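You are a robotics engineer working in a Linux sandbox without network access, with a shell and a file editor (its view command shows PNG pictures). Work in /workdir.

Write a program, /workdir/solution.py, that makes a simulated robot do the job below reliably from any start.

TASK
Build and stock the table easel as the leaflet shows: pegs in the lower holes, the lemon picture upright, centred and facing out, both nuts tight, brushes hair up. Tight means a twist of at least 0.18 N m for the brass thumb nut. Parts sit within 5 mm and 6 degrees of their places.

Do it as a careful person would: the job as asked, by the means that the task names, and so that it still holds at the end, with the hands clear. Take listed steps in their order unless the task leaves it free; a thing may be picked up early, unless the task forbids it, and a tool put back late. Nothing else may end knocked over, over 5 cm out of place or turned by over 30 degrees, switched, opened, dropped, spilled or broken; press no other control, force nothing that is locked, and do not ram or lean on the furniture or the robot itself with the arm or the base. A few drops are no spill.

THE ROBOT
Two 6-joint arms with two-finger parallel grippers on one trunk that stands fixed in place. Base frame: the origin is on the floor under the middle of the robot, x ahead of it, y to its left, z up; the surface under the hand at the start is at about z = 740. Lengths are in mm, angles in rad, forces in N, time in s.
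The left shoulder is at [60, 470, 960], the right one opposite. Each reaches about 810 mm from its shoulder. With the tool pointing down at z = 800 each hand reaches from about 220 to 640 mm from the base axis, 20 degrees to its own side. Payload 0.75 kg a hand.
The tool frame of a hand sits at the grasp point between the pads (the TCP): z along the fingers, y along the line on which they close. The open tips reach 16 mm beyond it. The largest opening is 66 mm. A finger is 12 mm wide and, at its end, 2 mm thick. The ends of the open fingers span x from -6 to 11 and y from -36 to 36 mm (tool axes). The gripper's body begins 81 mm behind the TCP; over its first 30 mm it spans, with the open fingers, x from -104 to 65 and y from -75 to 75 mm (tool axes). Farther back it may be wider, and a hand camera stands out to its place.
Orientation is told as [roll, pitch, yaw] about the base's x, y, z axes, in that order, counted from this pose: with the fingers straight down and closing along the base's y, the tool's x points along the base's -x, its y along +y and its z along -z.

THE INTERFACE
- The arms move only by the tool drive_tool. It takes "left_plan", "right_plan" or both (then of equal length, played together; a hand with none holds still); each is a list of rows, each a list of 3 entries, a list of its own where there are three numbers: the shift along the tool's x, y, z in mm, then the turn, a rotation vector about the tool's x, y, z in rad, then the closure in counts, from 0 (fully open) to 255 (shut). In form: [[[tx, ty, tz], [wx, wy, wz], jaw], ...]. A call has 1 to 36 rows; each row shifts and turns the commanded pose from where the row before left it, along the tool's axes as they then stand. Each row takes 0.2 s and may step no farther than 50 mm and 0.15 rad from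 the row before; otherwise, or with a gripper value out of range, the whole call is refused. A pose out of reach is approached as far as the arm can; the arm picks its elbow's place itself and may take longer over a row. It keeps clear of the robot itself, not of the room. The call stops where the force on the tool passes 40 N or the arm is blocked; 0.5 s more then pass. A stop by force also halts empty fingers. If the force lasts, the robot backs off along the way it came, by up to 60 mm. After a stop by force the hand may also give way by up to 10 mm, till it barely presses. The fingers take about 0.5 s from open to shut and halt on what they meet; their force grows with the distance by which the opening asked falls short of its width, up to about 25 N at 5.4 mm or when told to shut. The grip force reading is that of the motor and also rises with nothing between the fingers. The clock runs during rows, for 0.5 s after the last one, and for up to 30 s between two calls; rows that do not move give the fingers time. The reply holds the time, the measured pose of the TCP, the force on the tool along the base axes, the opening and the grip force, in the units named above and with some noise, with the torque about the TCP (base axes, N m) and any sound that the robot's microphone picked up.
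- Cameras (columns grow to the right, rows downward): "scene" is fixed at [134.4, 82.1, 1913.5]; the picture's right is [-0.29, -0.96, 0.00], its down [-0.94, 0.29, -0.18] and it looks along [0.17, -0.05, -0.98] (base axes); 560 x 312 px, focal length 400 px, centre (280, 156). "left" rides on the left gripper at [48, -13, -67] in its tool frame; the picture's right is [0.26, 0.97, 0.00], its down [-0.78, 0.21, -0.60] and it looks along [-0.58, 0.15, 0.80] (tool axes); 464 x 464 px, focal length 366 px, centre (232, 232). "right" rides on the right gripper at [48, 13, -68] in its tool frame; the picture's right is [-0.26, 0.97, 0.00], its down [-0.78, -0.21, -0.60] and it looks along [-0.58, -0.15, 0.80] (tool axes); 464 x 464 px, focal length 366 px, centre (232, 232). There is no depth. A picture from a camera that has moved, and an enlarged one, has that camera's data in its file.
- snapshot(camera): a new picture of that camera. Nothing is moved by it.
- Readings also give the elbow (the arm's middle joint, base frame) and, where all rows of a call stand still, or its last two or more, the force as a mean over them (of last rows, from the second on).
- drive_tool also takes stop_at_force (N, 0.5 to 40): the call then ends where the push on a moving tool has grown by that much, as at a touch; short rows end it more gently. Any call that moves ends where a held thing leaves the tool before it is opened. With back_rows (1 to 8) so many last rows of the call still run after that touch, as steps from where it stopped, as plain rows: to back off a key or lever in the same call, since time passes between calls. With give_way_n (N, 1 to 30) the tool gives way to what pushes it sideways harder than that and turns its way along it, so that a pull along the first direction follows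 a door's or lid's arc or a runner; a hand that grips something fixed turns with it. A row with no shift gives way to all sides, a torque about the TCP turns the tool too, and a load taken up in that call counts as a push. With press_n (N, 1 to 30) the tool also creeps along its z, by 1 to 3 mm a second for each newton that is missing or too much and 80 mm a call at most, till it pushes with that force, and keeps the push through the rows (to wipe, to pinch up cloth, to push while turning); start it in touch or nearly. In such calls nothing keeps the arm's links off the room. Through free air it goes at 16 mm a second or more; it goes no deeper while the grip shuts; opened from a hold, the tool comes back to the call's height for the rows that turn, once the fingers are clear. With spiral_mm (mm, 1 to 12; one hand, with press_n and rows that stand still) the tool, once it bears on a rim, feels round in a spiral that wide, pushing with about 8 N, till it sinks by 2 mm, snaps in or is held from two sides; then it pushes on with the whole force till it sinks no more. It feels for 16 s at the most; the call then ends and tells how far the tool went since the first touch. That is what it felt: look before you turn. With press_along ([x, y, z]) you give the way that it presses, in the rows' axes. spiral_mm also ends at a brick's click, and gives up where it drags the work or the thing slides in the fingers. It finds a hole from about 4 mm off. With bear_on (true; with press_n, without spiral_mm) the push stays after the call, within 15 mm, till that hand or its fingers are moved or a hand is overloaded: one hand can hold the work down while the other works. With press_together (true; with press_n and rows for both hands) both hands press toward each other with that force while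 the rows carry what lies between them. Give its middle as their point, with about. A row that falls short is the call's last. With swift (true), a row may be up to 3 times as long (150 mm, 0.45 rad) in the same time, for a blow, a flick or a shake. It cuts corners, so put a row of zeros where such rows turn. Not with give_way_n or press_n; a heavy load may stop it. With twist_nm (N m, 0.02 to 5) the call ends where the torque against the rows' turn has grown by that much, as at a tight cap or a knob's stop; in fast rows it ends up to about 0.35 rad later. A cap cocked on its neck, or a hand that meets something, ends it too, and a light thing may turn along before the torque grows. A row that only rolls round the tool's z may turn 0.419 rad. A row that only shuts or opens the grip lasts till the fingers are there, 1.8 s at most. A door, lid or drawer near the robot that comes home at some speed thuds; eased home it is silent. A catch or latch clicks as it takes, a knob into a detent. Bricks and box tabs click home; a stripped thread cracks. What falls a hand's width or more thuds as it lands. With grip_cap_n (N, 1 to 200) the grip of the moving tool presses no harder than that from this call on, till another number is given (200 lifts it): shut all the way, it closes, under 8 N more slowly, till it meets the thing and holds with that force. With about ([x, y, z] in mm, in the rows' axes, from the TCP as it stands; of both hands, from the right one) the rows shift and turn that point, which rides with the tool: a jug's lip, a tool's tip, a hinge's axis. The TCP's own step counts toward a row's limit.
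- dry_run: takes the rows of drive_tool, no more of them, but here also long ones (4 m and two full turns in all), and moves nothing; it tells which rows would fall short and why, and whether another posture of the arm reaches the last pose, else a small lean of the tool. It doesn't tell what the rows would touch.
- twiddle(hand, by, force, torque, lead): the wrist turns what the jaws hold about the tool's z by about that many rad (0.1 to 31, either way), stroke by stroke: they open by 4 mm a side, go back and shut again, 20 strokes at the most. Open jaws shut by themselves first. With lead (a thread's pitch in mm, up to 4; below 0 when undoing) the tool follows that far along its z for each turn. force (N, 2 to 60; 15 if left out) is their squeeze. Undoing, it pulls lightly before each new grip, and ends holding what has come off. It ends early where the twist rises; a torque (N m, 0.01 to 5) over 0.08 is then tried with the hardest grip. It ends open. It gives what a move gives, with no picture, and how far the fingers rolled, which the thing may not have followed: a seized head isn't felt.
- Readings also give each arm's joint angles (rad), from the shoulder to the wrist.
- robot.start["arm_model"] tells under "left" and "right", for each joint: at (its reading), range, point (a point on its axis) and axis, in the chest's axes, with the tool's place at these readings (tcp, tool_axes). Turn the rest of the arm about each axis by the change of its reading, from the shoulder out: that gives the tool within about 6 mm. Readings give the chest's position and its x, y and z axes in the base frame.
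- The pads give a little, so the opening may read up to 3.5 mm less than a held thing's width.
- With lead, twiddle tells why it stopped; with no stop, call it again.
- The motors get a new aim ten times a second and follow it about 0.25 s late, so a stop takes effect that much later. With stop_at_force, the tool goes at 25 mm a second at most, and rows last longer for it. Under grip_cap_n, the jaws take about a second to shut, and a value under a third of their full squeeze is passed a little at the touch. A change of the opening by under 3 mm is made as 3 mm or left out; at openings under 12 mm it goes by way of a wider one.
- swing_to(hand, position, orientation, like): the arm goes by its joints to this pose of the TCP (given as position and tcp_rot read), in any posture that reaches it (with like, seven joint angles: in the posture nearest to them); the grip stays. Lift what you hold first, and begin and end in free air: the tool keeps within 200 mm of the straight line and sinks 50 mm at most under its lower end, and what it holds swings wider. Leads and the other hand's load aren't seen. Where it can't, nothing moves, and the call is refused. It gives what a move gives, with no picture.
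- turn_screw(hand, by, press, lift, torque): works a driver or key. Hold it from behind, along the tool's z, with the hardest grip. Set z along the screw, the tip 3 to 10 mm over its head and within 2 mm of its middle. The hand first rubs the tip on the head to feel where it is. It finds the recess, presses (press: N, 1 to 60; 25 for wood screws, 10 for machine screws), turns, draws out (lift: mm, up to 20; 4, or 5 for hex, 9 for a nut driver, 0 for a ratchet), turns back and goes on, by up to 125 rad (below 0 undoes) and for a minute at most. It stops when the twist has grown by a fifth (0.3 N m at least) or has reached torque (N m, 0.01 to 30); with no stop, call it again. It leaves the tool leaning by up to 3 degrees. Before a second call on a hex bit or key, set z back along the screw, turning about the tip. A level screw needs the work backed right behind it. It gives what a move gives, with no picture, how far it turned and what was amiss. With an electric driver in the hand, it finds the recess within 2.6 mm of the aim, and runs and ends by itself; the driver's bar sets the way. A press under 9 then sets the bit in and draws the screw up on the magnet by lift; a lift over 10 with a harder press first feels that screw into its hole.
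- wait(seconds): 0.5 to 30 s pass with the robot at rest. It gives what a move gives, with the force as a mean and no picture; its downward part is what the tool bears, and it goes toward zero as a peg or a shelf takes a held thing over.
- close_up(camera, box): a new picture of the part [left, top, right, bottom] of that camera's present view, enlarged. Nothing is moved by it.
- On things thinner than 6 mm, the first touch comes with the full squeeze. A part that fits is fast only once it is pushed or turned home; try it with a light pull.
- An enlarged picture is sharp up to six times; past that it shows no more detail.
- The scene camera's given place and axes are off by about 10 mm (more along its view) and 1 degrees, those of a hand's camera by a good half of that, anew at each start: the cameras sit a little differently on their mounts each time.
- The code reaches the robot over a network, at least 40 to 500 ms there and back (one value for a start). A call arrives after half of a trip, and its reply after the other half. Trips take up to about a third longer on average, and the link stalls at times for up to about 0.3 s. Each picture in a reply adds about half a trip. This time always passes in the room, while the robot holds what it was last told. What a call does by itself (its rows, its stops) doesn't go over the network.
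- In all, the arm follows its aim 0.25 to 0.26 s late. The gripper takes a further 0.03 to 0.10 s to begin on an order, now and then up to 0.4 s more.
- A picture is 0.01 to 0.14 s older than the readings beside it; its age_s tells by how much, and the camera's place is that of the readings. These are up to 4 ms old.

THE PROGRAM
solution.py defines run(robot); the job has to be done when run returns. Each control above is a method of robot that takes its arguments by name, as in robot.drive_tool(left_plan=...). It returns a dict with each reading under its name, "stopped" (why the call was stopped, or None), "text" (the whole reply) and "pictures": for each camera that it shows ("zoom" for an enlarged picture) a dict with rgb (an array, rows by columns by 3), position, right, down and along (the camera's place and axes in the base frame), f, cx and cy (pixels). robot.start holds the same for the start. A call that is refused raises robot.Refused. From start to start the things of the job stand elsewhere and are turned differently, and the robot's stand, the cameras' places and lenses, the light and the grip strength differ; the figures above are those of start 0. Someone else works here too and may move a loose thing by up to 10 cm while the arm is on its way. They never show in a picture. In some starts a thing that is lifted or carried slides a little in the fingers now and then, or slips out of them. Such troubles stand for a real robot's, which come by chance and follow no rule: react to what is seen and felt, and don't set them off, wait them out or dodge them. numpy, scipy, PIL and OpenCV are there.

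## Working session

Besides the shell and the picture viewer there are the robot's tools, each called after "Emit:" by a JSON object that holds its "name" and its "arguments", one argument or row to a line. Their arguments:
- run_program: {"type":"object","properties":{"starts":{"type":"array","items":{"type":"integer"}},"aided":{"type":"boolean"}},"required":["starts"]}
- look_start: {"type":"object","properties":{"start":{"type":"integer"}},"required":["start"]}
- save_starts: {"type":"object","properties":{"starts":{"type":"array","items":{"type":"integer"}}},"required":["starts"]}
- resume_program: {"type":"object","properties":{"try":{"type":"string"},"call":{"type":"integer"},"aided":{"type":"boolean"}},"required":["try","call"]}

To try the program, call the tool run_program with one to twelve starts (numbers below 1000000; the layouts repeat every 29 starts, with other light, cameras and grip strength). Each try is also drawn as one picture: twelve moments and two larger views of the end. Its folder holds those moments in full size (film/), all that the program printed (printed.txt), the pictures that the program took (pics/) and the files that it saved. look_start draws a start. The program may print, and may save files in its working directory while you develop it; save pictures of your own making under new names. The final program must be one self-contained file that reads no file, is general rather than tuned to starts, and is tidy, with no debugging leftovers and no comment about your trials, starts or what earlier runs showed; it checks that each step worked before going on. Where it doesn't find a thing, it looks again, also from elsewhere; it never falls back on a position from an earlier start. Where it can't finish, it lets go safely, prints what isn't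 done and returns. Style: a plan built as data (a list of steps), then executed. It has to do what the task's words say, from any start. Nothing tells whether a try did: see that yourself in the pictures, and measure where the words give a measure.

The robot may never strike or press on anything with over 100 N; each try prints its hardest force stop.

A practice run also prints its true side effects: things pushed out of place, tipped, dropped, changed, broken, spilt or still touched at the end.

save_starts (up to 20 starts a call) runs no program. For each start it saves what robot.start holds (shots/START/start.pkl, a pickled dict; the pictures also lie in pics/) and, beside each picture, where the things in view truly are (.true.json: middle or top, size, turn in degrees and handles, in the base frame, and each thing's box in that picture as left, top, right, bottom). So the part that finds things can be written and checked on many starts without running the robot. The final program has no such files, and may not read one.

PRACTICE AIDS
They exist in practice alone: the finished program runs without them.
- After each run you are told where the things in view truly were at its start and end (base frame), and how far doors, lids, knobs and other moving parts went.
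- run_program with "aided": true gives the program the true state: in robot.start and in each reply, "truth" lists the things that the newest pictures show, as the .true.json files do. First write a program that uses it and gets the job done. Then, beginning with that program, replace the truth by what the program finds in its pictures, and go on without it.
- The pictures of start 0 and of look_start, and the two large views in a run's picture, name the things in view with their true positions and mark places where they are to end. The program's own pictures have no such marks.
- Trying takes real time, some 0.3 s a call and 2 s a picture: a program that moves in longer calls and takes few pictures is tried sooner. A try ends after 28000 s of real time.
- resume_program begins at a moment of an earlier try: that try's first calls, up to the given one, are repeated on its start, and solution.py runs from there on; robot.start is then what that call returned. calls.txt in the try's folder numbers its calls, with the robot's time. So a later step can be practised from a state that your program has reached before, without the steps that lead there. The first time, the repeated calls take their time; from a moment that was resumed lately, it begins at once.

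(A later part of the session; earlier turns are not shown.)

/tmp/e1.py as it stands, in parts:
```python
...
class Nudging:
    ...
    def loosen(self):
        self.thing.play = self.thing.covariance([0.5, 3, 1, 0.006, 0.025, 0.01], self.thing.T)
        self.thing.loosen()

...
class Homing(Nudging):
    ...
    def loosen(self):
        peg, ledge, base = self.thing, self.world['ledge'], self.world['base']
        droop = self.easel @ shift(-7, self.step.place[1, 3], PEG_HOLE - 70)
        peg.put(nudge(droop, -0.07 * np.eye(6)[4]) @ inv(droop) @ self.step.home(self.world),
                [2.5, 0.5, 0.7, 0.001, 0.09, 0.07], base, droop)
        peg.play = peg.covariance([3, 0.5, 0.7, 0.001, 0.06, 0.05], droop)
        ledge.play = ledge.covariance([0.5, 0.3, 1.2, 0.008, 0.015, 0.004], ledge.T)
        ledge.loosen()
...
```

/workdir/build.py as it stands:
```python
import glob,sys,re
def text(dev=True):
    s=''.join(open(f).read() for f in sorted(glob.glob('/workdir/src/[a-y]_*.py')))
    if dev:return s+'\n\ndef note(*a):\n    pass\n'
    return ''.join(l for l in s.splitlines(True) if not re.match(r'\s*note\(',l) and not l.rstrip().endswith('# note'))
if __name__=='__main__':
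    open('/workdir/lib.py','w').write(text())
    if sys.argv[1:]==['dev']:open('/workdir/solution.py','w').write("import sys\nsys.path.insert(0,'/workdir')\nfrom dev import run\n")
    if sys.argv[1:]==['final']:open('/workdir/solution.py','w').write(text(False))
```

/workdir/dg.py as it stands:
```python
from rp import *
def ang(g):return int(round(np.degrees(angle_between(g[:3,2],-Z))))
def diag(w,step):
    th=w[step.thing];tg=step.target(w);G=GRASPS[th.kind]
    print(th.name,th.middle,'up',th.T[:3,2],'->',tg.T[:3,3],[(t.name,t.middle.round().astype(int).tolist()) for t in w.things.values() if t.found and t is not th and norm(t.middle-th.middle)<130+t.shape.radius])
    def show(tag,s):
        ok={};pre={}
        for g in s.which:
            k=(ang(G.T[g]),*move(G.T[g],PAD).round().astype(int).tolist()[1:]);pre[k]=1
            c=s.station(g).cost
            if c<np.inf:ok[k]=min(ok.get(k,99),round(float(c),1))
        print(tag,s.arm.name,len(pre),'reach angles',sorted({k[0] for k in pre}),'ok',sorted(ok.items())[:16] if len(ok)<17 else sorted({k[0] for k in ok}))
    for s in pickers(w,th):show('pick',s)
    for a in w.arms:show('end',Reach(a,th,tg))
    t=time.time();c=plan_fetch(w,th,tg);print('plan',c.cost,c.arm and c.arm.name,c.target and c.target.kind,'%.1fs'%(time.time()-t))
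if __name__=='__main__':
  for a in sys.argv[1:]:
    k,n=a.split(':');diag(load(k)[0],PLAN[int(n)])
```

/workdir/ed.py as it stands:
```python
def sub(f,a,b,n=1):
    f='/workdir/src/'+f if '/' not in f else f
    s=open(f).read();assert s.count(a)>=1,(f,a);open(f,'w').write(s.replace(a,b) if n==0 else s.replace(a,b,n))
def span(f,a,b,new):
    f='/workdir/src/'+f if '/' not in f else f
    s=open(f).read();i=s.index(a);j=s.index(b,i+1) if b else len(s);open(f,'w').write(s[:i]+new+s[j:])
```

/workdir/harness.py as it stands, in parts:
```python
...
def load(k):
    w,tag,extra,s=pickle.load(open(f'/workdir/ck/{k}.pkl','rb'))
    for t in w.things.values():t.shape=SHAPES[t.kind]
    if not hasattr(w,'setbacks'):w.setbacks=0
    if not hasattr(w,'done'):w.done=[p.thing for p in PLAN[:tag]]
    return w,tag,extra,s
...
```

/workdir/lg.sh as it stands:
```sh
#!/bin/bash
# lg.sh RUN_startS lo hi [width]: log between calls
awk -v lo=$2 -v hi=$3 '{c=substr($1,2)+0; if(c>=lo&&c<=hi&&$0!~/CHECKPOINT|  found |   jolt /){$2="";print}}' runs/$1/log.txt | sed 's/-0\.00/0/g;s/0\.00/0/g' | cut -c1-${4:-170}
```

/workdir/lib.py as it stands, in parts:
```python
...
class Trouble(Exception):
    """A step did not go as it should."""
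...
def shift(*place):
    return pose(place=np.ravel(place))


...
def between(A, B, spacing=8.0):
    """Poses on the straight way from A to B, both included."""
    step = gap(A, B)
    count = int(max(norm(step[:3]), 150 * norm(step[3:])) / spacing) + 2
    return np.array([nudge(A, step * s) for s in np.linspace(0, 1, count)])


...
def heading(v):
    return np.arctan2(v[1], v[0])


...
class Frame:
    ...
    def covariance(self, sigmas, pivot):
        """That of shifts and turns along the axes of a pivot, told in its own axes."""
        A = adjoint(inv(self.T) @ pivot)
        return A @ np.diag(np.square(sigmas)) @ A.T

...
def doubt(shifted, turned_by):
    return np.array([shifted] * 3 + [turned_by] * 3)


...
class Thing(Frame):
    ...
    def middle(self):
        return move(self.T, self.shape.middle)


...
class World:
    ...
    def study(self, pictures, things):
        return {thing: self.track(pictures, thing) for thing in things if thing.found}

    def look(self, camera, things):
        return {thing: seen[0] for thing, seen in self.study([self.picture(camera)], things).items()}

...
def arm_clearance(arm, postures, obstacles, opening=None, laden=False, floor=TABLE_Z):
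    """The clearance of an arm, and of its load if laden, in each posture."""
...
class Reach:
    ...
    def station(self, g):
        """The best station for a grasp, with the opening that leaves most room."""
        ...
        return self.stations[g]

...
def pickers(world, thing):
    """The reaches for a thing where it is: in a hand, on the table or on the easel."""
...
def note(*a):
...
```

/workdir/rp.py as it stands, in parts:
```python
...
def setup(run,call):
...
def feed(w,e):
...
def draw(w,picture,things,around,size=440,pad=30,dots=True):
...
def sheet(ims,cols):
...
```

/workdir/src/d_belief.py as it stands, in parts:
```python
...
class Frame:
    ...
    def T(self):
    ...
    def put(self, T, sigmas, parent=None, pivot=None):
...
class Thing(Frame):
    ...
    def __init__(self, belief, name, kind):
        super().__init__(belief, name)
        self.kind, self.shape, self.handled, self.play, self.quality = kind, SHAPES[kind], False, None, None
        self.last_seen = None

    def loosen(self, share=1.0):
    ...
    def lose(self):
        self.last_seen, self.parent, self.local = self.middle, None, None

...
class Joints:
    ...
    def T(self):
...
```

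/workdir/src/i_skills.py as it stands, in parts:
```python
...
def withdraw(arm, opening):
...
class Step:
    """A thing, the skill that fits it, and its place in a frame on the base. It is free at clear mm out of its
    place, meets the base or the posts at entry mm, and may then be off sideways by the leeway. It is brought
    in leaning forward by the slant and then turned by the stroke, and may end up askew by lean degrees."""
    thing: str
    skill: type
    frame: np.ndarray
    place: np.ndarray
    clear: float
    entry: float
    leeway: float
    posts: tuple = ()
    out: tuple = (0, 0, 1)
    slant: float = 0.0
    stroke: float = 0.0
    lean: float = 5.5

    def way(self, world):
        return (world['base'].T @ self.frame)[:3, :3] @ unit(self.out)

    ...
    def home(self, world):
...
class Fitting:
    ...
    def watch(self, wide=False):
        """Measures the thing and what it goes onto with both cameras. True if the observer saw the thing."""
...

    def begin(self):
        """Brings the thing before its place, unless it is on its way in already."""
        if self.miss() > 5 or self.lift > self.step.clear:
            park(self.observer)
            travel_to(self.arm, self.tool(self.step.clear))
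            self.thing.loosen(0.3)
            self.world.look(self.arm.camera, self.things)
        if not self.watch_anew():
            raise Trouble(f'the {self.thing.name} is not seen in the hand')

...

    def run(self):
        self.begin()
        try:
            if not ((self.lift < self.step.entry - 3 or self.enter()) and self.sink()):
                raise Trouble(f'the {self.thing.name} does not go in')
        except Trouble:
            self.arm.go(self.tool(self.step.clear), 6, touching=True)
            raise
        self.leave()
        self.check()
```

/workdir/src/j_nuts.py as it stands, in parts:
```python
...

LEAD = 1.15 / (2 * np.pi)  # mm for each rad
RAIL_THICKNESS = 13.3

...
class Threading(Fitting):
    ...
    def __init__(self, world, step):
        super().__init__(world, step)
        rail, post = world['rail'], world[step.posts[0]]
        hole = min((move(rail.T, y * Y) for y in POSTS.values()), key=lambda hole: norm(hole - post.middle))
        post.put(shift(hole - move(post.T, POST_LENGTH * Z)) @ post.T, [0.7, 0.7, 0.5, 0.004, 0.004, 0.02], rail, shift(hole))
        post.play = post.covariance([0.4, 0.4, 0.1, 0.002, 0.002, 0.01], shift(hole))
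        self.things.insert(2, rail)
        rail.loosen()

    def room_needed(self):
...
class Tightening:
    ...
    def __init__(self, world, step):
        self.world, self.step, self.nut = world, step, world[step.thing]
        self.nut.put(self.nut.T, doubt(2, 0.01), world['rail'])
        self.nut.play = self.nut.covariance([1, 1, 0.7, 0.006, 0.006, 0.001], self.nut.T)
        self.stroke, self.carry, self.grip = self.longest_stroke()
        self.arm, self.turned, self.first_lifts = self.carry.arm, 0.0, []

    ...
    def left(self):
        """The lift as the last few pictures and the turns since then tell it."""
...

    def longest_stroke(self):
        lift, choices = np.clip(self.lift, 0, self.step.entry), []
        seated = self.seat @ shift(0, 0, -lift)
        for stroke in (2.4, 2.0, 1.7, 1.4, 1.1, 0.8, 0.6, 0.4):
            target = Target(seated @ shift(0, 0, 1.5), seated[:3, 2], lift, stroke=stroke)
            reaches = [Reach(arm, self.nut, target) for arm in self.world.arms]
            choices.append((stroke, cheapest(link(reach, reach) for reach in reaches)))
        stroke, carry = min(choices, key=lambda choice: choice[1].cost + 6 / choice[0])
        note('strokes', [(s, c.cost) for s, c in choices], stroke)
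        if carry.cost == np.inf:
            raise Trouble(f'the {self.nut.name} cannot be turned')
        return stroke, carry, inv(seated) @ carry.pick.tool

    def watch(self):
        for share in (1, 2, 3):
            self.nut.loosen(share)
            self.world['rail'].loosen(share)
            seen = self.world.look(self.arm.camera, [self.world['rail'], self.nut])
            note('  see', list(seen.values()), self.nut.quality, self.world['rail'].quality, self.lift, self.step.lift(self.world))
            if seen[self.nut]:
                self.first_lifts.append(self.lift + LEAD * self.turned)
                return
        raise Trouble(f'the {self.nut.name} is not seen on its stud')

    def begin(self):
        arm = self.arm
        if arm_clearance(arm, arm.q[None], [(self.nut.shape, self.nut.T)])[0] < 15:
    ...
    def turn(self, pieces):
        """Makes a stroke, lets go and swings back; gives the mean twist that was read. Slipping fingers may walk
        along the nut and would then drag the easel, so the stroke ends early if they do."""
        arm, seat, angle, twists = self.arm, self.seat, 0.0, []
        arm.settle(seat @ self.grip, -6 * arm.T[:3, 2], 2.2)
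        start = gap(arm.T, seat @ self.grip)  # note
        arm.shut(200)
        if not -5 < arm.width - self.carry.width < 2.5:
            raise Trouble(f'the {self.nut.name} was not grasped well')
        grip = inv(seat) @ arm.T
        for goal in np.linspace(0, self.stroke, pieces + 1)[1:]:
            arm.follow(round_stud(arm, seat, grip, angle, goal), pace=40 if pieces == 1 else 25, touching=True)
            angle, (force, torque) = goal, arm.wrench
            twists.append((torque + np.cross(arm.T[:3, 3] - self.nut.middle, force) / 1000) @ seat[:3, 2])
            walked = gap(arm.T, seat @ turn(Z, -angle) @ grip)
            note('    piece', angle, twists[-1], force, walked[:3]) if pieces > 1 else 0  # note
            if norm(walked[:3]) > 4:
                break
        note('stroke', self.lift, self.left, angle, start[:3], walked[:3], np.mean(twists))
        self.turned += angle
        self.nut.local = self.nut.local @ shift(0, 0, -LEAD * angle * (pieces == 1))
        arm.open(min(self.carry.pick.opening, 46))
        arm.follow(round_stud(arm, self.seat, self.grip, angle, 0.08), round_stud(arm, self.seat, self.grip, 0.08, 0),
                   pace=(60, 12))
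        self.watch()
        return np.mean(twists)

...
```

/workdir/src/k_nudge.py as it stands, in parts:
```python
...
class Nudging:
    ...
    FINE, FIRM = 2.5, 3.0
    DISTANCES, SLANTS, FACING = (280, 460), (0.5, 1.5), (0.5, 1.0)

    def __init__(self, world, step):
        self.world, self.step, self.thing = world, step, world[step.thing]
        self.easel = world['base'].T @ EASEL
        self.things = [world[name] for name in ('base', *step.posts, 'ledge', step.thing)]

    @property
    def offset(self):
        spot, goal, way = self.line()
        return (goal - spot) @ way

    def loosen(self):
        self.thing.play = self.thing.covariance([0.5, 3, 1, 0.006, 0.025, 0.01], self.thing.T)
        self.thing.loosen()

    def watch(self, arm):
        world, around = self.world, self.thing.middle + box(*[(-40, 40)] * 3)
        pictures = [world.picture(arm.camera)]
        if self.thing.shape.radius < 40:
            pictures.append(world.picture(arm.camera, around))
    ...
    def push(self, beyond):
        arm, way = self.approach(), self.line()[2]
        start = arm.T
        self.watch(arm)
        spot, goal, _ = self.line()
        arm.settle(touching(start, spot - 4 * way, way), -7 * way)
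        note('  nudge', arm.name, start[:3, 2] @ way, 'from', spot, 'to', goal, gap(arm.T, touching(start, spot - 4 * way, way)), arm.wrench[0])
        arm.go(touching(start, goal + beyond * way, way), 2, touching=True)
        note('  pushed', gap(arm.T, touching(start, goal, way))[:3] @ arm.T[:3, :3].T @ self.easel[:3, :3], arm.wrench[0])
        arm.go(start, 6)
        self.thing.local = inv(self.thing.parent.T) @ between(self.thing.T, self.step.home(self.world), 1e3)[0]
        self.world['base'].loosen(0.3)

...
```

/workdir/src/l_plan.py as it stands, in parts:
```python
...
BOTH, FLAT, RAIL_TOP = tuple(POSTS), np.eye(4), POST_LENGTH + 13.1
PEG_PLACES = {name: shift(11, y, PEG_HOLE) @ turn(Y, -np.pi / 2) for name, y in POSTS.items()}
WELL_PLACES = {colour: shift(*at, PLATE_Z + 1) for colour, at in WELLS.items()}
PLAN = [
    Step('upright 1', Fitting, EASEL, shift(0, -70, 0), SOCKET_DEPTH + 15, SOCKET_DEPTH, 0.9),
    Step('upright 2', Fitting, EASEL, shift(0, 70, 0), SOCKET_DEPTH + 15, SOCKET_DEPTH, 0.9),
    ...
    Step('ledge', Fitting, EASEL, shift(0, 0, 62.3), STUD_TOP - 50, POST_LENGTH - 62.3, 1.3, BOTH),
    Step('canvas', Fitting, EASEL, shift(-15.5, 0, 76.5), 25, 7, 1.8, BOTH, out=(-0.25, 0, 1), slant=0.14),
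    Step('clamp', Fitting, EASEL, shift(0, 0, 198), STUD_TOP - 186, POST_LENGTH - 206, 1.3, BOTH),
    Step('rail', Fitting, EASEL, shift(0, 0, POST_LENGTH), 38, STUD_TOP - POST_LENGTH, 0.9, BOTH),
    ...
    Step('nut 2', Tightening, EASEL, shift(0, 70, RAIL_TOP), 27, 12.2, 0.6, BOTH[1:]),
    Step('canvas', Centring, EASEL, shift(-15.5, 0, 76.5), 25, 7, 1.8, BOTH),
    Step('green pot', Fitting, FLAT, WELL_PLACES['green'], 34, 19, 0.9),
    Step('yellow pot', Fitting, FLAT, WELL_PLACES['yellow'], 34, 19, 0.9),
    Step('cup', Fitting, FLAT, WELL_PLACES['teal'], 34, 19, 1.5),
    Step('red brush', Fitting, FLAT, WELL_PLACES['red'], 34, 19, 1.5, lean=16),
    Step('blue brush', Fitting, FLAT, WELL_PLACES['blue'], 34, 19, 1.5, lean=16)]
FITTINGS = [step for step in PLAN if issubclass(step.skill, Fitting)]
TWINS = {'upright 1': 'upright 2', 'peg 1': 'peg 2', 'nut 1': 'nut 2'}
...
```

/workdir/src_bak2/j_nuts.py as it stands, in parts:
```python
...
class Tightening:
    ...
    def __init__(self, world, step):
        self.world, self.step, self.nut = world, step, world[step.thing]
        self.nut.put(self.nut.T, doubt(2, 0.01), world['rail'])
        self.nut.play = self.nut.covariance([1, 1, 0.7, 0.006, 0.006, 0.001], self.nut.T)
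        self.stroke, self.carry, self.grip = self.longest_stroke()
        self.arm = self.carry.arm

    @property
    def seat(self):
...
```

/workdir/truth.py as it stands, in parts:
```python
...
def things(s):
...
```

```bash
cd /workdir; cat > /tmp/e2.py <<'EOF'
import sys;sys.path.insert(0,'/workdir')
from ed import *
sub('k_nudge.py',"between(self.thing.T, self.step.home(self.world), 1e3)[0]","self.step.home(self.world)")
sub('k_nudge.py',"""        self.easel = world['base'].T @ EASEL
""","")
sub('k_nudge.py',"""    @property
    def offset(self):""","""    @property
    def easel(self):
        return self.world['base'].T @ EASEL

    @property
    def offset(self):""")
EOF
python3 /tmp/e2.py; grep -an "STEP nut" runs/037_start46/log.txt runs/037_start48/log.txt; ./lg.sh 037_start46 570 720 150 | grep -a "see\|stroke\|jolt" | head -60
```

```text
runs/037_start46/log.txt:274:c528 p253 STEP nut 1 Threading
runs/037_start46/log.txt:296:c571 p269 STEP nut 1 Tightening
runs/037_start46/log.txt:393:c758 p298 STEP nut 2 Threading
runs/037_start46/log.txt:413:c798 p314 STEP nut 2 Tightening
runs/037_start48/log.txt:344:c688 p330 STEP nut 1 Threading
runs/037_start48/log.txt:376:c754 p351 STEP nut 1 Tightening
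runs/037_start48/log.txt:478:c963 p385 STEP nut 2 Threading
runs/037_start48/log.txt:508:c1027 p406 STEP nut 2 Tightening
c571  strokes [[2.40 inf] [2.00 inf] [1.70 5.21] [1.40 1.13] [1.10 1.13] [0.80 1.01] [0.60 0.69] [0.40 0.20]] 1.40
c575  see [True True] 0.68 0.82 6.65 8.20
c577  see [True True] 0.78 0.81 6.36 7.90
c579  stroke 6.36 6.50 1.40 (0.09 1.47 -0.89) (-1.08 -0.76 1.37) 0.07
c582  see [True True] 0.82 0.76 6.11 7.63
c585  stroke 6.11 6.11 1.40 (-0.61 -0.08 -0.28) (-0.26 0.40 0) -0.05
c588  see [True True] 0.54 0.81 5.37 6.87
c591  stroke 5.37 5.85 1.40 (-1.37 -0.02 -0.09) (0.84 2.81 -0.37) 0.02
c594  see [True True] 0.67 0.88 4.69 6.18
c597  stroke 4.69 5.59 1.40 (-0.06 -0.61 -1.00) (0.27 2.81 -2.80) 0.05
c600  see [True True] 0.77 0.85 4.41 5.89
c603  stroke 4.41 4.86 1.40 (-0.96 -0.18 0.39) (0.22 2.84 -2.06) 0.05
c606  see [True True] 0.66 0.83 4.51 6.02
c609  stroke 4.51 4.51 1.40 (-1.55 -0.31 0.18) (0.90 0.01 -0.21) 0.09
c612  see [True True] 0.83 0.76 4.69 6.21
c615  stroke 4.69 4.26 1.40 (-0.39 0.31 -0.92) (-0.44 -0.44 0.71) 0.02
c618  see [True True] 0.70 0.81 4.40 5.92
c620  stroke 4.40 4.00 1.40 (0.65 -0.97 1.07) (-0.56 -0.60 -0.01) 0.07
c623  see [True True] 0.79 0.80 4.19 5.72
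c625  stroke 4.19 4.14 1.40 (-1.18 1.06 -1.04) (0.57 1.00 -0.39) 0.09
c628  see [True True] 0.81 0.79 4.13 5.65
c630  stroke 4.13 3.92 1.40 (-0.21 -1.59 1.44) (1.04 1.55 -1.77) 0.03
c633  see [True True] 0.69 0.80 3.02 4.52
c636  stroke 3.02 3.66 1.40 (-0.79 -0.16 -1.54) (0.01 1.13 -1.80) -0.04
c639  see [True True] 0.77 0.79 2.63 4.11
c643  stroke 2.63 3.37 1.40 (-0.82 -1.11 -0.19) (1.79 2.53 -2.49) 0.04
c646  see [True True] 0.87 0.85 2.52 3.93
c649  stroke 2.52 2.52 1.40 (-0.65 0.80 -1.21) (1.34 2.98 -1.55) 0
c652  see [True True] 0.82 0.79 1.96 3.38
c655  stroke 1.96 2.25 1.40 (-0.99 -0.29 -1.52) (0.54 3.52 -3.71) 0.05
c658  see [True True] 0.93 0.76 2.06 3.48
c662  stroke 2.06 1.99 1.40 (-0.43 0 -1.91) (1.26 3.38 -2.41) -0.01
c665  see [True True] 0.75 0.84 1.47 2.89
c670  stroke 1.47 1.61 1.40 (-0.06 1.35 0.44) (-1.22 3.16 -3.18) 0.05
c673  see [True True] 0.85 0.74 1.36 2.79
c678  stroke 1.36 1.36 1.40 (-0.36 -0.19 -1.01) (1.77 2.10 -1.63) 0
c681  see [True True] 0.86 0.73 1.27 2.69
c685  stroke 1.27 1.11 1.40 (-2.12 0.11 -0.10) (1.10 3.25 -3.01) 0.01
c688  see [True True] 0.88 0.71 0.88 2.29
c692  stroke 0.88 0.88 1.40 (0.58 -0.55 -0.19) (0.19 3.09 -2.26) -0.01
c695  see [True True] 0.91 0.74 0.70 2.12
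c699  stroke 0.70 0.63 1.40 (0.07 -0.93 -0.68) (0.97 3.51 -4.21) 0.03
c702  see [True True] 0.91 0.71 0.57 1.98
c706  stroke 0.57 0.44 1.40 (-0.45 -0.28 1.35) (1.38 2.78 -2.36) 0.07
c709  see [True True] 0.89 0.68 0.39 1.81
c713  stroke 0.39 0.25 1.40 (0.98 1.21 -1.53) (1.55 2.65 -1.96) 0.01
c716  see [True True] 0.78 0.71 0.08 1.49
c719  stroke 0.08 0.06 0.93 (0.35 -0.20 1.09) (1.80 3.79 -0.54) 0.03
```

```bash
cd /workdir; cat > t_h.py <<'EOF'
from rp import *
import re
lib.note=lambda *a:None
run,call,lo,hi,name=sys.argv[1],int(sys.argv[2]),int(sys.argv[3]),int(sys.argv[4]),sys.argv[5]
w,rec=setup(run,call);nut=w[name];rail=w['rail'];ims=[]
nut.put(nut.T, doubt(2, 0.01), rail);nut.play=nut.covariance([1, 1, 0.7, 0.006, 0.006, 0.001], nut.T)
for e in rec:
    pics=feed(w,e)
    nut.loosen();rail.loosen();w.study(pics,[rail,nut])
    print(e['call'],'%.2f %.2f'%(nut.quality,rail.quality),gap(rail.T,nut.T)*(1,1,1,57,57,57),nut.T[:3,3],gap(PLAN[7].aim(w,drawn=0),rail.T)*(1,1,1,57,57,57))
    if lo<=e['call']<=hi:ims.append(draw(w,pics[0],[rail,nut],nut,400,60))
sheet(ims[::max(1,len(ims)//8)][:8],4)
EOF
OMP_NUM_THREADS=1 python3 t_h.py 037_start46 571 575 720 'nut 1'
```

```text
575 0.68 0.82 [ 1.6  69.   19.95 -0.22 -0.18 97.53] [ 563.97   84.13 1010.06] [  2.12  -0.72   0.59   1.97   0.92 178.38]
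577 0.80 0.81 [ 1.3  69.2  19.66 -0.4   0.08 97.49] [ 563.43   84.19 1010.14] [  2.04  -0.61   0.48   1.94   1.07 178.44]
582 0.73 0.76 [ 0.54 70.01 19.32 -0.14  0.07 97.46] [ 563.78   84.38 1009.68] [  2.78  -0.13   0.46   2.28   1.07 177.83]
588 0.71 0.80 [-0.67 69.86 18.34  0.01 -0.02 97.47] [ 566.43   84.84 1008.2 ] [  3.52  -0.03   0.42   2.62   1.09 177.22]
594 0.64 0.89 [-1.05 68.17 17.82  0.2  -0.07 97.48] [ 565.83   86.67 1007.8 ] [  2.84   0.08   0.41   2.19   1.13 177.78]
600 0.80 0.86 [-1.83 68.9  17.69  0.21 -0.18 97.49] [ 567.25   86.77 1007.46] [  3.51   0.45   0.41   2.2    1.12 177.23]
606 0.85 0.81 [-1.41 69.82 17.6   0.12 -0.47 97.42] [ 563.22   87.27 1008.88] [  3.95   1.13   0.11   1.73   1.51 176.87]
612 0.83 0.72 [-1.33 70.4  17.51 -0.09 -0.51 97.38] [ 562.81   87.44 1008.93] [  4.73   1.47   0.01   1.94   1.62 176.22]
618 0.64 0.77 [-0.58 70.38 17.45 -0.14 -0.8  97.34] [ 563.89   86.1  1008.47] [  4.28   0.8    0.11   2.2    1.48 176.59]
623 0.79 0.78 [-0.2  69.3  17.4  -0.04 -0.88 97.33] [ 563.62   87.41 1008.38] [  4.04   0.93   0.21   1.79   1.38 176.79]
628 0.79 0.79 [ 0.06 69.24 17.31 -0.17 -0.55 97.29] [ 563.69   86.57 1008.06] [  3.69   0.52   0.31   2.26   1.24 177.08]
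633 0.36 0.86 [ 0.15 69.24 17.35 -0.13 -0.55 97.29] [ 562.96   88.03 1008.12] [  3.48   1.28   0.32   2.28   1.23 177.25]
639 0.78 0.79 [-1.59 69.05 15.93  0.33 -0.51 97.27] [ 566.24   87.52 1006.03] [  3.67   0.89   0.33   2.23   1.22 177.1 ]
646 0.70 0.82 [-1.11 69.76 16.59  0.12 -0.03 97.25] [ 564.31   85.83 1007.14] [  3.58   0.44   0.33   2.92   1.2  177.17]
652 0.81 0.80 [-1.66 69.02 15.57  0.19 -0.23 97.25] [ 566.92   86.55 1005.56] [  3.89   0.37   0.33   2.81   1.19 176.91]
658 0.77 0.76 [-0.44 68.97 16.32  0.1  -0.08 97.19] [ 564.35   86.6  1006.9 ] [  3.44   0.42   0.32   2.51   1.22 177.29]
665 0.62 0.84 [-0.47 68.31 14.92  0.16 -0.1  97.15] [ 563.93   88.57 1005.46] [  3.38   1.08   0.31   2.41   1.25 177.33]
673 0.82 0.71 [-1.31 68.92 15.04  0.6  -0.04 97.19] [ 565.59   88.89 1005.45] [  3.74   1.51   0.26   2.73   1.28 177.03]
681 0.73 0.80 [-0.16 70.05 15.46  0.57 -0.44 97.14] [ 563.45   88.08 1006.16] [  3.33   1.71   0.3    2.25   1.26 177.37]
688 0.75 0.71 [ 0.26 69.38 15.29  0.5  -0.48 97.12] [ 562.62   88.34 1006.11] [  3.18   1.52   0.31   2.41   1.25 177.5 ]
695 0.81 0.74 [ 0.55 69.69 15.22  0.66 -0.59 97.09] [ 562.99   87.94 1005.94] [  3.57   1.46   0.35   2.59   1.18 177.18]
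702 0.82 0.61 [ 1.01 69.73 15.27  0.61 -0.51 97.07] [ 564.04   88.3  1006.  ] [  4.21   1.59   0.32   3.21   1.18 176.64]
709 0.85 0.74 [ 1.6  69.81 15.07  0.8  -0.54 97.07] [ 562.83   86.98 1006.19] [  3.7    1.     0.35   2.9    1.17 177.07]
716 0.77 0.67 [ 1.74 69.65 14.74  0.76 -0.65 97.06] [ 562.67   88.6  1005.91] [  3.89   1.72   0.37   2.79   1.14 176.91]
722 0.82 0.79 [ 1.59 71.11 14.57  0.65 -0.62 97.06] [ 561.92   86.57 1005.66] [  3.28   1.5    0.48   2.49   1.02 177.42]
731 0.61 0.63 [ 1.74 68.99 13.52  0.77 -0.49 97.03] [ 562.58   88.95 1004.53] [  3.32   1.62   0.48   2.79   1.02 177.38]
739 0.78 0.73 [ 1.54 69.53 14.03  0.73 -0.6  97.02] [ 561.71   87.34 1005.11] [  2.96   1.13   0.53   2.35   0.97 177.68]
745 0.62 0.76 [ 1.5  69.91 13.87  0.62 -0.53 97.04] [ 561.     85.4  1004.81] [  2.39   0.39   0.6    1.91   0.9  178.15]
755 0.83 0.77 [ 1.17 69.41 13.79  0.34 -0.32 97.06] [ 562.56   84.67 1004.55] [  2.85  -0.26   0.6    2.25   0.89 177.78]
```

View /workdir/v/a.png

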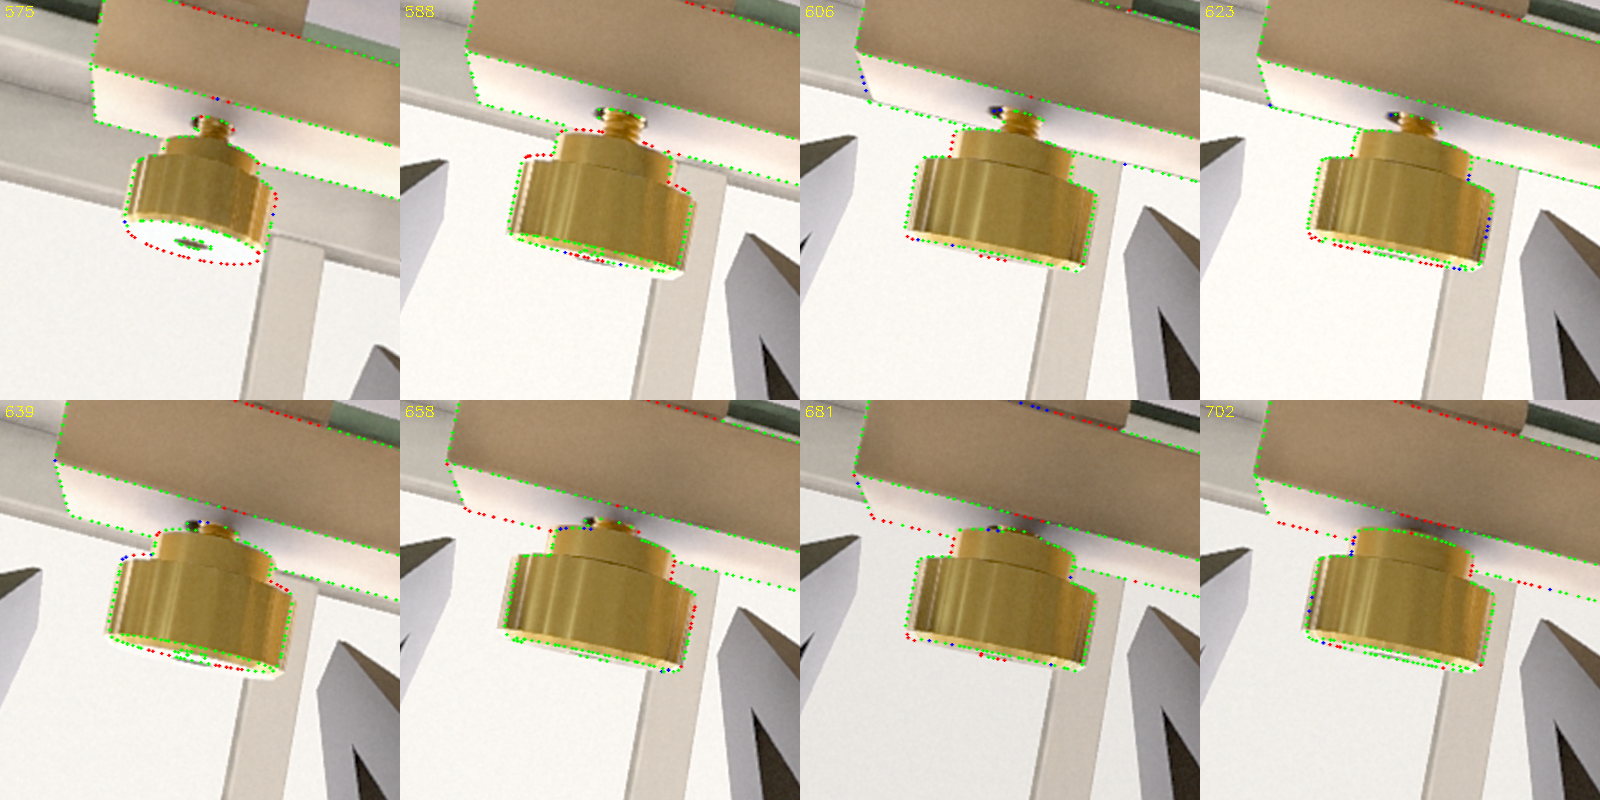

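```bash
cd /workdir; cat > /tmp/e3.py <<'EOF'
import sys;sys.path.insert(0,'/workdir')
from ed import *
f='j_nuts.py'
sub(f,"""LEAD = 1.15 / (2 * np.pi)  # mm for each rad
""","""LEAD = 1 / (2 * np.pi)  # mm for each rad
THREAD = 39.0  # rad from where a nut catches the thread to its seat
""")
sub(f,"""        self.things.insert(2, rail)
""","""        self.things.insert(2, rail)
        self.thing.turned = 0.0
""")
span(f,"        self.arm, self.turned, self.first_lifts","    @property\n    def seat","        self.arm = self.carry.arm\n\n")
span(f,"    @property\n    def left(self)","    def longest_stroke","")
span(f,"    def watch(self):\n        for share","    def begin(self)","""    def watch(self):
        nut, rail = self.nut, self.world['rail']
        for share in (1, 2, 3):
            over_hole = rail.T @ shift(0, np.copysign(70, nut.local[1, 3]), RAIL_THICKNESS + self.lift)
            nut.put(over_hole, share * doubt(0.6, 0.008), rail)
            rail.loosen(share)
            seen = self.world.look(self.arm.camera, [rail, nut])
            note('  see', list(seen.values()), nut.quality, rail.quality, self.lift, nut.local[:2, 3])
            if seen[nut]:
                return
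        raise Trouble(f'the {nut.name} is not seen on its stud')

""")
sub(f,"note('stroke', self.lift, self.left, angle,","note('stroke', self.lift, self.nut.turned, angle,")
sub(f,"        self.turned += angle\n","        self.nut.turned += angle\n")
span(f,"    def run(self):\n        try:\n            self.begin()",None,'''    def run(self):
        nut, slips = self.nut, 0
        try:
            self.begin()
            nut.turned = min(nut.turned, THREAD - (self.lift - 2.2) / LEAD)
            while nut.turned + self.stroke < THREAD - 1.5 and self.lift > 1:
                self.turn(1)
            while nut.turned < THREAD + (2.3 if slips > 1 else 8):
                slips += self.turn(int(self.stroke / 0.5) + 1) > 0.095 and nut.turned > THREAD - 2
            if self.lift > 2.8:
                raise Trouble(f'the {nut.name} does not get tight')
        finally:
            withdraw(self.arm, self.carry.pick.opening)
''')
sub('d_belief.py',"        self.last_seen = None\n","        self.last_seen, self.last_up, self.turned = None, Z, 0.0\n")
sub('d_belief.py',"        self.last_seen, self.parent, self.local = self.middle, None, None","        self.last_seen, self.last_up, self.parent, self.local = self.middle, self.T[2, :3], None, None")
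f='l_plan.py'
sub(f,"""    Step('clamp', Fitting""","""    Step('canvas', Leaning, EASEL, CANVAS_PLACE, posts=BOTH),
    Step('clamp', Fitting""")
sub(f,"Step('canvas', Fitting, EASEL, shift(-15.5, 0, 76.5),","Step('canvas', Fitting, EASEL, CANVAS_PLACE,")
sub(f,"""    Step('canvas', Centring, EASEL, shift(-15.5, 0, 76.5), 25, 7, 1.8, BOTH),
""","""    *PEGS_HOME,
    Step('canvas', Centring, EASEL, CANVAS_PLACE, posts=BOTH),
""")
sub(f,"""lean=16)]
FITTINGS""","""lean=16),
    *PEGS_HOME]
FITTINGS""")
sub(f,"PLAN = [\n","""CANVAS_PLACE = shift(-15.5, 0, 76.5)
PEGS_HOME = [Step(peg, Homing, EASEL, PEG_PLACES[post], posts=(post,)) for peg, post in zip(('peg 1', 'peg 2'), BOTH)]
PLAN = [
""")
sub('i_skills.py',"""    clear: float
    entry: float
    leeway: float
""","""    clear: float = 0.0
    entry: float = 0.0
    leeway: float = 0.0
""")
EOF
python3 /tmp/e3.py; sed -n 600,625p runs/037_start46/calls.txt | cut -c1-150; sed -n 1,12p runs/037_start46/calls.txt | cut -c1-150
```

```text
600 1161.7 s snapshot
601 1165.0 s drive_tool
602 1166.2 s drive_tool
603 1172.1 s drive_tool
604 1173.2 s drive_tool
605 1179.2 s drive_tool
606 1179.4 s snapshot
607 1183.1 s drive_tool
608 1184.4 s drive_tool
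609 1190.3 s drive_tool
610 1191.7 s drive_tool
611 1197.6 s drive_tool
612 1197.8 s snapshot
613 1201.0 s drive_tool
614 1202.3 s drive_tool
615 1208.2 s drive_tool
616 1209.2 s drive_tool
617 1215.1 s drive_tool
618 1215.3 s snapshot
619 1216.8 s drive_tool
620 1222.6 s drive_tool
621 1223.7 s drive_tool
622 1229.6 s drive_tool
623 1229.8 s snapshot
624 1231.8 s drive_tool
625 1237.6 s drive_tool
1 0.8 s swing_to
2 1.7 s swing_to
3 5.3 s drive_tool
4 8.4 s drive_tool
5 8.5 s snapshot
6 12.1 s drive_tool
7 12.3 s snapshot
8 15.4 s drive_tool
9 15.6 s snapshot
10 20.1 s drive_tool
11 23.5 s drive_tool
12 23.7 s snapshot
```

```bash
cd /workdir; python3 build.py; OMP_NUM_THREADS=1 timeout 200 python3 dg.py 2549.9_-0.91_0.45:11; cat t_plan.py | head -60
```

```text
nut 2 [ 643.67 -102.76  747.23] up [-0.08  0.01  1.  ] -> [ 564.18  116.13 1004.48] [('base', [518, -4, 768]), ('canvas', [532, 46, 900]), ('ledge', [525, 45, 832]), ('upright 1', [545, -20, 888])]
pick left 0 reach angles [] ok []
pick right 9 reach angles [30, 36, 42, 48, 54, 60, 66, 72, 78] ok []
end left 14 reach angles [36, 42, 48, 54, 60, 66, 72, 78, 84, 90, 108, 120, 132, 144] ok [((54, 0, 13), 4.3), ((60, 0, 13), 3.6), ((66, 0, 13), 3.0), ((72, 0, 13), 2.7), ((78, 0, 13), 5.2)]
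end right 0 reach angles [] ok []
plan inf None None 0.1s
import sys,time,pickle,lib
from lib import *
from truth import things
from t_find import KIND
np.set_printoptions(precision=2,suppress=True,linewidth=220)
BASE={0:(464,50),1:(514,100),2:(514,100),3:(514,100),4:(514,100),7:(514,50),8:(514,0),9:(514,150),10:(514,150),14:(514,150),11:(564,50),12:(464,-50),15:(614,50),16:(514,200),5:(564,150),6:(564,150)}
def ideal(n):
    class R: start=pickle.load(open(f'/workdir/shots/{n}/start.pkl','rb'))
    w=World(R);w.surveyed=True;tr=things(n)
    try:tr=tr+[t for t in pickle.load(open(f'/workdir/runs/013_start{n}/pan.pkl','rb'))['truth'] if not any(norm(np.subtract(t['centre'],u['centre']))<3 for u in tr)]
    except FileNotFoundError:pass
    b=[t['centre'][:2] for t in tr if t['name']=='easel base'];b=b[0] if b else BASE[n]
    for a in w.arms:a.joints.moved(Arm.PARKED)
    w['base'].put(shift(*b,740),flat_doubt(.5,.003));w.table=np.array([(b[0]-275,b[1]-620),(b[0]+380,b[1]+610)],float)
    w['leaflet'].put(shift(b[0]+195,b[1]+280,740),flat_doubt(.5,.003))
    for t in tr:
        k=KIND.get(t['name']);th=[x for x in w.things.values() if x.kind==k and not x.found]
        if not th:continue
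        th=th[0];T=shift(t['centre'])@turn(Z,np.radians(t['yaw']+90))@(turn(Y,np.pi/2) if k=='upright' else np.eye(4))@shift(-th.shape.middle)
        th.put(T,flat_doubt(.5,.008),pivot=shift(t['centre']))
    if not w['rack'].found and w['red brush'].found and w['blue brush'].found:
        r,u=w['red brush'].T[:3,3],w['blue brush'].T[:3,3];w['rack'].put(shift(u+(u-r)/2-4*Z)@turn(Z,heading(r-u)+np.pi/2),flat_doubt(.5,.003))
    if w['canvas'].found:w['holder'].put(w['canvas'].T@shift(0,0,-6),flat_doubt(.5,.008),w['canvas'])
    return w
if __name__=='__main__':
  only=[a for a in sys.argv[1:] if not a.isdigit()]
  for n in [int(a) for a in sys.argv[1:] if a.isdigit()]:
    w=ideal(n);out=[];t0=time.time()
    for step in PLAN:
        name=step.thing;th=w[name];tg=step.target(w);s='';t1=time.time()
        try:
            while th.found and len(s)<30 and (not only or th.kind.split()[-1] in only):
                c=plan_fetch(w,th,tg)
                if c.arm is None:raise Trouble()
                s+=f'{c.arm.name[0].upper()}{c.cost:.1f}/{np.degrees(angle_between(c.pick.tool[:3,2],-Z)):.0f}'+(f'L{c.pick.lean}' if c.pick.lean else '')
                if w['holder'].parent is th:w['holder'].put(w['holder'].T,doubt(1,.01))
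                if c.target is tg:break
                for a in w.arms:a.load=None;a.joints.moved(Arm.PARKED)
                if c.target.kind=='aloft':
                    st=c.drop;c.arm.joints.moved(inverse(c.arm.side,st.tool));c.arm.load=th;c.arm.width=c.width;s+='^'
                th.put(c.target.T,doubt(1,.01));s+='>'
        except Trouble:s+='FAIL'
        if w['holder'].parent is th:w['holder'].put(w['holder'].T,doubt(1,.01))
        for a in w.arms:a.load=None;a.joints.moved(Arm.PARKED)
        if s:out.append(name[:3]+' '+s+(' %ds'%(time.time()-t1) if time.time()-t1>10 else ''))
        th.put(tg.T@(turn(Y,.16) if name=='canvas' else np.eye(4)),doubt(1,.01))
    print(n,w['base'].T[:2,3],*out,round(time.time()-t0),sep='|',flush=True)
```

```bash
cd /workdir; grep -a "CHECKPOINT 0\|blocked\|twins\|found nut" runs/037_start28/log.txt | cut -c1-140; cat > t_i.py <<'EOF'
from dg import *
w=load(sys.argv[1])[0];th=w[sys.argv[2]]
print([(t.name,t.middle.round().astype(int).tolist()) for t in w.things.values() if t.found])
print(th.T, w.table)
for s in pickers(w,th):
    G=s.grasps
    for row,g in enumerate(s.which):
        some=np.flatnonzero(s.strain[row]<np.inf);P=s.postures[row,some]
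        res=[]
        for k in range(len(some)):
            r={t.name:arm_clearance(s.arm,P[k],[(t.shape,t.T)],G.width[g]+7,floor=0).min() for t in w.things.values() if t.found and t is not th}
            r['floor']=arm_clearance(s.arm,P[k],[],G.width[g]+7,floor=s.floor-5).min()
            n=min(r,key=r.get);res.append((round(r[n],1),n,round(np.degrees(heading(s.tools[row,some[k]][:3,2]))),round(s.strain[row,some[k]],1),round(s.tools[row,some[k]][2,0],1)))
        print(s.arm.name,ang(G.T[g]),len(some),s.station(g).cost,sorted(res)[::-1][:2])
EOF
K=$(grep -a "CHECKPOINT 0" runs/037_start28/log.txt | head -1 | awk '{print $6}'); OMP_NUM_THREADS=1 python3 t_i.py $K 'nut 2' | sed 's/np.float64//g'
```

```text
c11 p4   found nut 1 (647.08 -90.02 748.00)
c49 p21   found nut 2 (388.25 -261.92 748.00)
c190 p75 CHECKPOINT 0 t=620.5 620.5_-0.91_-0.16 rows 1507 wall 1231 cpu 194 mb 290
c190 p75 blocked [nut 1]
c190 p75 twins upright 1 (2.03 0.97 2.40 1.04)
c190 p75 twins peg 1 (0.90 2.88 0.09 2.22)
c190 p75 twins nut 1 (50.00 50.00 1.90 5.94)
c191 p75 CHECKPOINT 0 t=651.8 651.8_-0.91_-0.16 rows 1507 wall 1377 cpu 305 mb 290
c205 p78 CHECKPOINT 0 t=682.2 682.2_0.45_-0.89 rows 1600 wall 1410 cpu 306 mb 290
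[('base', [517, -3, 769]), ('leaflet', [759, 309, 876]), ('canvas', [693, -341, 811]), ('holder', [693, -341, 752]), ('rack', [485, -366, 752]), ('ledge', [549, 399, 750]), ('upright 1', [506, 234, 747]), ('upright 2', [482, 284, 747]), ('rail', [349, 439, 747]), ('clamp', [330, -12, 749]), ('cup', [303, -460, 768]), ('yellow pot', [385, -326, 760]), ('green pot', [392, -540, 760]), ('red brush', [486, -426, 819]), ('blue brush', [485, -386, 819]), ('nut 1', [644, -102, 747]), ('nut 2', [390, -263, 746]), ('peg 1', [673, -154, 763]), ('peg 2', [266, -295, 763])]
[[   0.78    0.62   -0.01  390.15]
 [  -0.62    0.78    0.02 -263.1 ]
 [   0.02   -0.01    1.    738.42]
 [   0.      0.      0.      1.  ]] [[ 252.36 -535.4 ]
 [ 879.6   611.57]]
right 0 67 2.9324388260233926e-05 [((10.1), 'floor', -71, (0.1), (-0.0)), ((10.1), 'floor', -71, (0.1), (-0.0))]
right 0 67 2.9324388260234692e-05 [((10.1), 'floor', -71, (0.1), (0.0)), ((10.1), 'floor', -71, (0.1), (-0.0))]
right 6 68 2.315306483208926e-05 [((9.8), 'floor', 119, (0.1), (0.1)), ((9.8), 'floor', 112, (0.1), (0.1))]
right 6 66 0.008242349746788207 [((9.8), 'floor', 119, (0.1), (-0.1)), ((9.8), 'floor', 112, (0.1), (-0.1))]
right 12 69 1.9670009019433336e-05 [((9.4), 'floor', 112, (0.1), (0.2)), ((9.4), 'floor', 106, (0.1), (0.2))]
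right 12 66 0.05583922892477072 [((9.4), 'floor', 112, (0.1), (-0.2)), ((9.4), 'floor', 106, (0.1), (-0.2))]
right 18 66 1.7752030248025414e-05 [((9.0), 'floor', 95, (0.1), (0.3)), ((8.9), 'floor', 90, (0.1), (0.3))]
right 18 61 0.08512533661001552 [((9.0), 'floor', 112, (0.1), (-0.3)), ((9.0), 'floor', 106, (0.1), (-0.3))]
right 24 62 6.534771080187707e-05 [((8.7), 'floor', 90, (0.1), (0.4)), ((8.7), 'floor', 85, (0.2), (0.4))]
right 24 54 0.11003071077764878 [((8.7), 'floor', 96, (0.1), (-0.4)), ((8.7), 'floor', 90, (0.1), (-0.4))]
right 30 64 0.20801256106437935 [((8.7), 'floor', -69, (0.0), (0.5)), ((8.7), 'floor', -74, (0.0), (0.5))]
right 30 56 0.13687195094690618 [((8.6), 'floor', -64, (0.2), (-0.5)), ((8.6), 'floor', -69, (0.2), (-0.5))]
right 36 68 0.008826830778074222 [((8.6), 'floor', -54, (0.0), (0.6)), ((8.6), 'floor', -59, (0.0), (0.6))]
right 36 59 0.16295781493632552 [((8.6), 'floor', -59, (0.2), (-0.6)), ((8.6), 'floor', -64, (0.2), (-0.6))]
right 42 56 0.012488792645726726 [((8.7), 'floor', -49, (0.0), (0.7)), ((8.7), 'floor', -54, (0.0), (0.7))]
right 42 51 0.180368624023372 [((8.7), 'floor', -59, (0.2), (-0.7)), ((8.7), 'floor', -64, (0.2), (-0.7))]
right 48 50 inf [((2.8), 'yellow pot', 86, (0.0), (0.7)), ((-0.4), 'yellow pot', 81, (0.0), (0.7))]
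right 48 43 0.1916210684034241 [((9.0), 'floor', -69, (0.2), (-0.8)), ((8.9), 'floor', -54, (0.2), (-0.8))]
right 54 45 inf [((-10.8), 'floor', 96, (0.0), (0.8)), ((-11.0), 'floor', 91, (0.0), (0.8))]
right 54 35 0.1989892701586815 [((9.3), 'floor', -64, (0.2), (-0.8)), ((9.2), 'floor', -49, (0.2), (-0.8))]
right 60 43 inf [((-26.3), 'floor', 111, (0.0), (0.9)), ((-26.3), 'floor', 106, (0.0), (0.9))]
right 60 28 3.2110953263224036 [((2.3), 'floor', -34, (0.6), (-0.9)), ((2.2), 'floor', -39, (0.4), (-0.9))]
right 66 40 inf [((-41.6), 'floor', 116, (0.0), (0.9)), ((-41.6), 'floor', 111, (0.0), (0.9))]
right 66 23 inf [((-3.7), 'floor', 86, (3.5), (-0.9)), ((-5.1), 'yellow pot', 91, (1.8), (-0.9))]
right 72 37 inf [((-57.8), 'floor', 116, (0.3), (0.9)), ((-57.8), 'floor', 111, (0.2), (0.9))]
right 72 18 inf [((-13.6), 'floor', 101, (1.2), (-0.9)), ((-13.7), 'floor', 96, (1.7), (-0.9))]
right 78 14 inf [((-21.0), 'floor', 111, (1.1), (-1.0)), ((-21.1), 'floor', 106, (1.4), (-1.0))]
```

```bash
cd /workdir; OMP_NUM_THREADS=1 python3 t_i.py 620.5_-0.91_-0.16 'nut 1' | sed 's/np.float64//g' | tail -22; OMP_NUM_THREADS=1 python3 t_i.py 2549.9_-0.91_0.45 'nut 2' | sed 's/np.float64//g' | tail -19
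```

```text
[[  -0.97    0.24   -0.08  644.67]
 [  -0.24   -0.97    0.01 -102.61]
 [  -0.07    0.03    1.    739.29]
 [   0.      0.      0.      1.  ]] [[ 252.36 -535.4 ]
 [ 879.6   611.57]]
right 30 8 inf [((-3.3), 'base', 52, (4.2), (0.5)), ((-4.7), 'base', 47, (3.1), (0.5))]
right 30 9 inf [((-0.2), 'base', 16, (3.2), (-0.6)), ((-0.2), 'base', 11, (4.1), (-0.6))]
right 36 11 inf [((-7.5), 'base', 58, (3.1), (0.6)), ((-7.7), 'base', 53, (2.1), (0.6))]
right 36 13 inf [((-4.8), 'base', 58, (3.6), (-0.6)), ((-5.1), 'base', 3, (3.7), (-0.6))]
right 42 10 inf [((-9.5), 'base', 64, (3.4), (0.7)), ((-11.0), 'base', 45, (2.8), (0.7))]
right 42 11 inf [((-7.5), 'base', 64, (3.7), (-0.7)), ((-10.1), 'base', 59, (2.2), (-0.7))]
right 48 10 inf [((-10.8), 'base', 65, (3.0), (0.8)), ((-11.2), 'base', 60, (1.8), (0.8))]
right 48 10 inf [((-10.7), 'base', 65, (3.0), (-0.8)), ((-11.1), 'base', 60, (1.9), (-0.8))]
right 54 10 inf [((-18.0), 'floor', 66, (3.3), (0.8)), ((-18.9), 'floor', 61, (2.0), (0.8))]
right 54 10 inf [((-10.8), 'base', 66, (3.2), (-0.8)), ((-11.2), 'base', 61, (2.0), (-0.8))]
right 60 13 inf [((-33.4), 'floor', 66, (4.3), (0.9)), ((-34.4), 'floor', 62, (2.7), (0.9))]
right 60 13 inf [((-12.7), 'base', 66, (4.0), (-0.9)), ((-13.1), 'base', 62, (2.5), (-0.9))]
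right 66 11 inf [((-49.7), 'floor', 62, (4.1), (0.9)), ((-50.7), 'floor', 57, (2.8), (0.9))]
right 66 9 inf [((-13.8), 'base', 47, (1.6), (-0.9)), ((-13.9), 'base', 62, (3.6), (-0.9))]
right 72 6 inf [((-64.0), 'floor', 58, (5.1), (1.0)), ((-64.5), 'floor', 53, (4.1), (1.0))]
right 72 7 inf [((-20.3), 'floor', 58, (4.2), (-1.0)), ((-20.9), 'floor', 53, (3.2), (-1.0))]
right 78 1 inf [((-24.5), 'floor', 53, (7.0), (-1.0))]
 [   0.      0.      0.      1.  ]] [[ 251.03 -535.4 ]
 [ 879.6   611.57]]
right 30 8 inf [((-4.6), 'base', 52, (4.1), (0.5)), ((-5.9), 'ledge', 20, (2.1), (0.6))]
right 30 9 inf [((-4.1), 'base', 47, (4.0), (-0.5)), ((-4.2), 'base', 43, (3.1), (-0.5))]
right 36 13 inf [((-7.0), 'base', 63, (4.8), (0.6)), ((-7.3), 'base', 58, (3.0), (0.6))]
right 36 13 inf [((-5.6), 'ledge', 21, (1.3), (-0.6)), ((-5.7), 'base', 58, (3.5), (-0.6))]
right 42 10 inf [((-10.8), 'base', 64, (3.3), (0.7)), ((-11.2), 'base', 45, (2.8), (0.7))]
right 42 10 inf [((-8.7), 'base', 64, (3.6), (-0.7)), ((-9.8), 'base', 59, (2.2), (-0.7))]
right 48 10 inf [((-10.6), 'base', 65, (2.9), (0.8)), ((-11.0), 'base', 60, (1.8), (0.8))]
right 48 10 inf [((-10.5), 'base', 65, (3.0), (-0.8)), ((-10.9), 'base', 60, (1.8), (-0.8))]
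right 54 10 inf [((-17.9), 'floor', 66, (3.2), (0.8)), ((-18.9), 'floor', 61, (2.0), (0.8))]
right 54 10 inf [((-10.6), 'base', 66, (3.1), (-0.8)), ((-11.0), 'base', 61, (1.9), (-0.8))]
right 60 14 inf [((-33.4), 'floor', 66, (4.3), (0.9)), ((-34.4), 'floor', 62, (2.6), (0.9))]
right 60 13 inf [((-12.5), 'base', 66, (3.9), (-0.9)), ((-13.0), 'base', 62, (2.4), (-0.9))]
right 66 11 inf [((-49.6), 'floor', 62, (4.0), (0.9)), ((-50.7), 'floor', 57, (2.7), (0.9))]
right 66 9 inf [((-13.7), 'base', 47, (1.6), (-0.9)), ((-14.0), 'base', 62, (3.6), (-0.9))]
right 72 6 inf [((-64.0), 'floor', 58, (5.0), (1.0)), ((-64.5), 'floor', 53, (4.1), (1.0))]
right 72 7 inf [((-20.3), 'floor', 58, (4.1), (-1.0)), ((-20.8), 'floor', 53, (3.1), (-1.0))]
right 78 1 inf [((-24.5), 'floor', 53, (6.9), (-1.0))]
```

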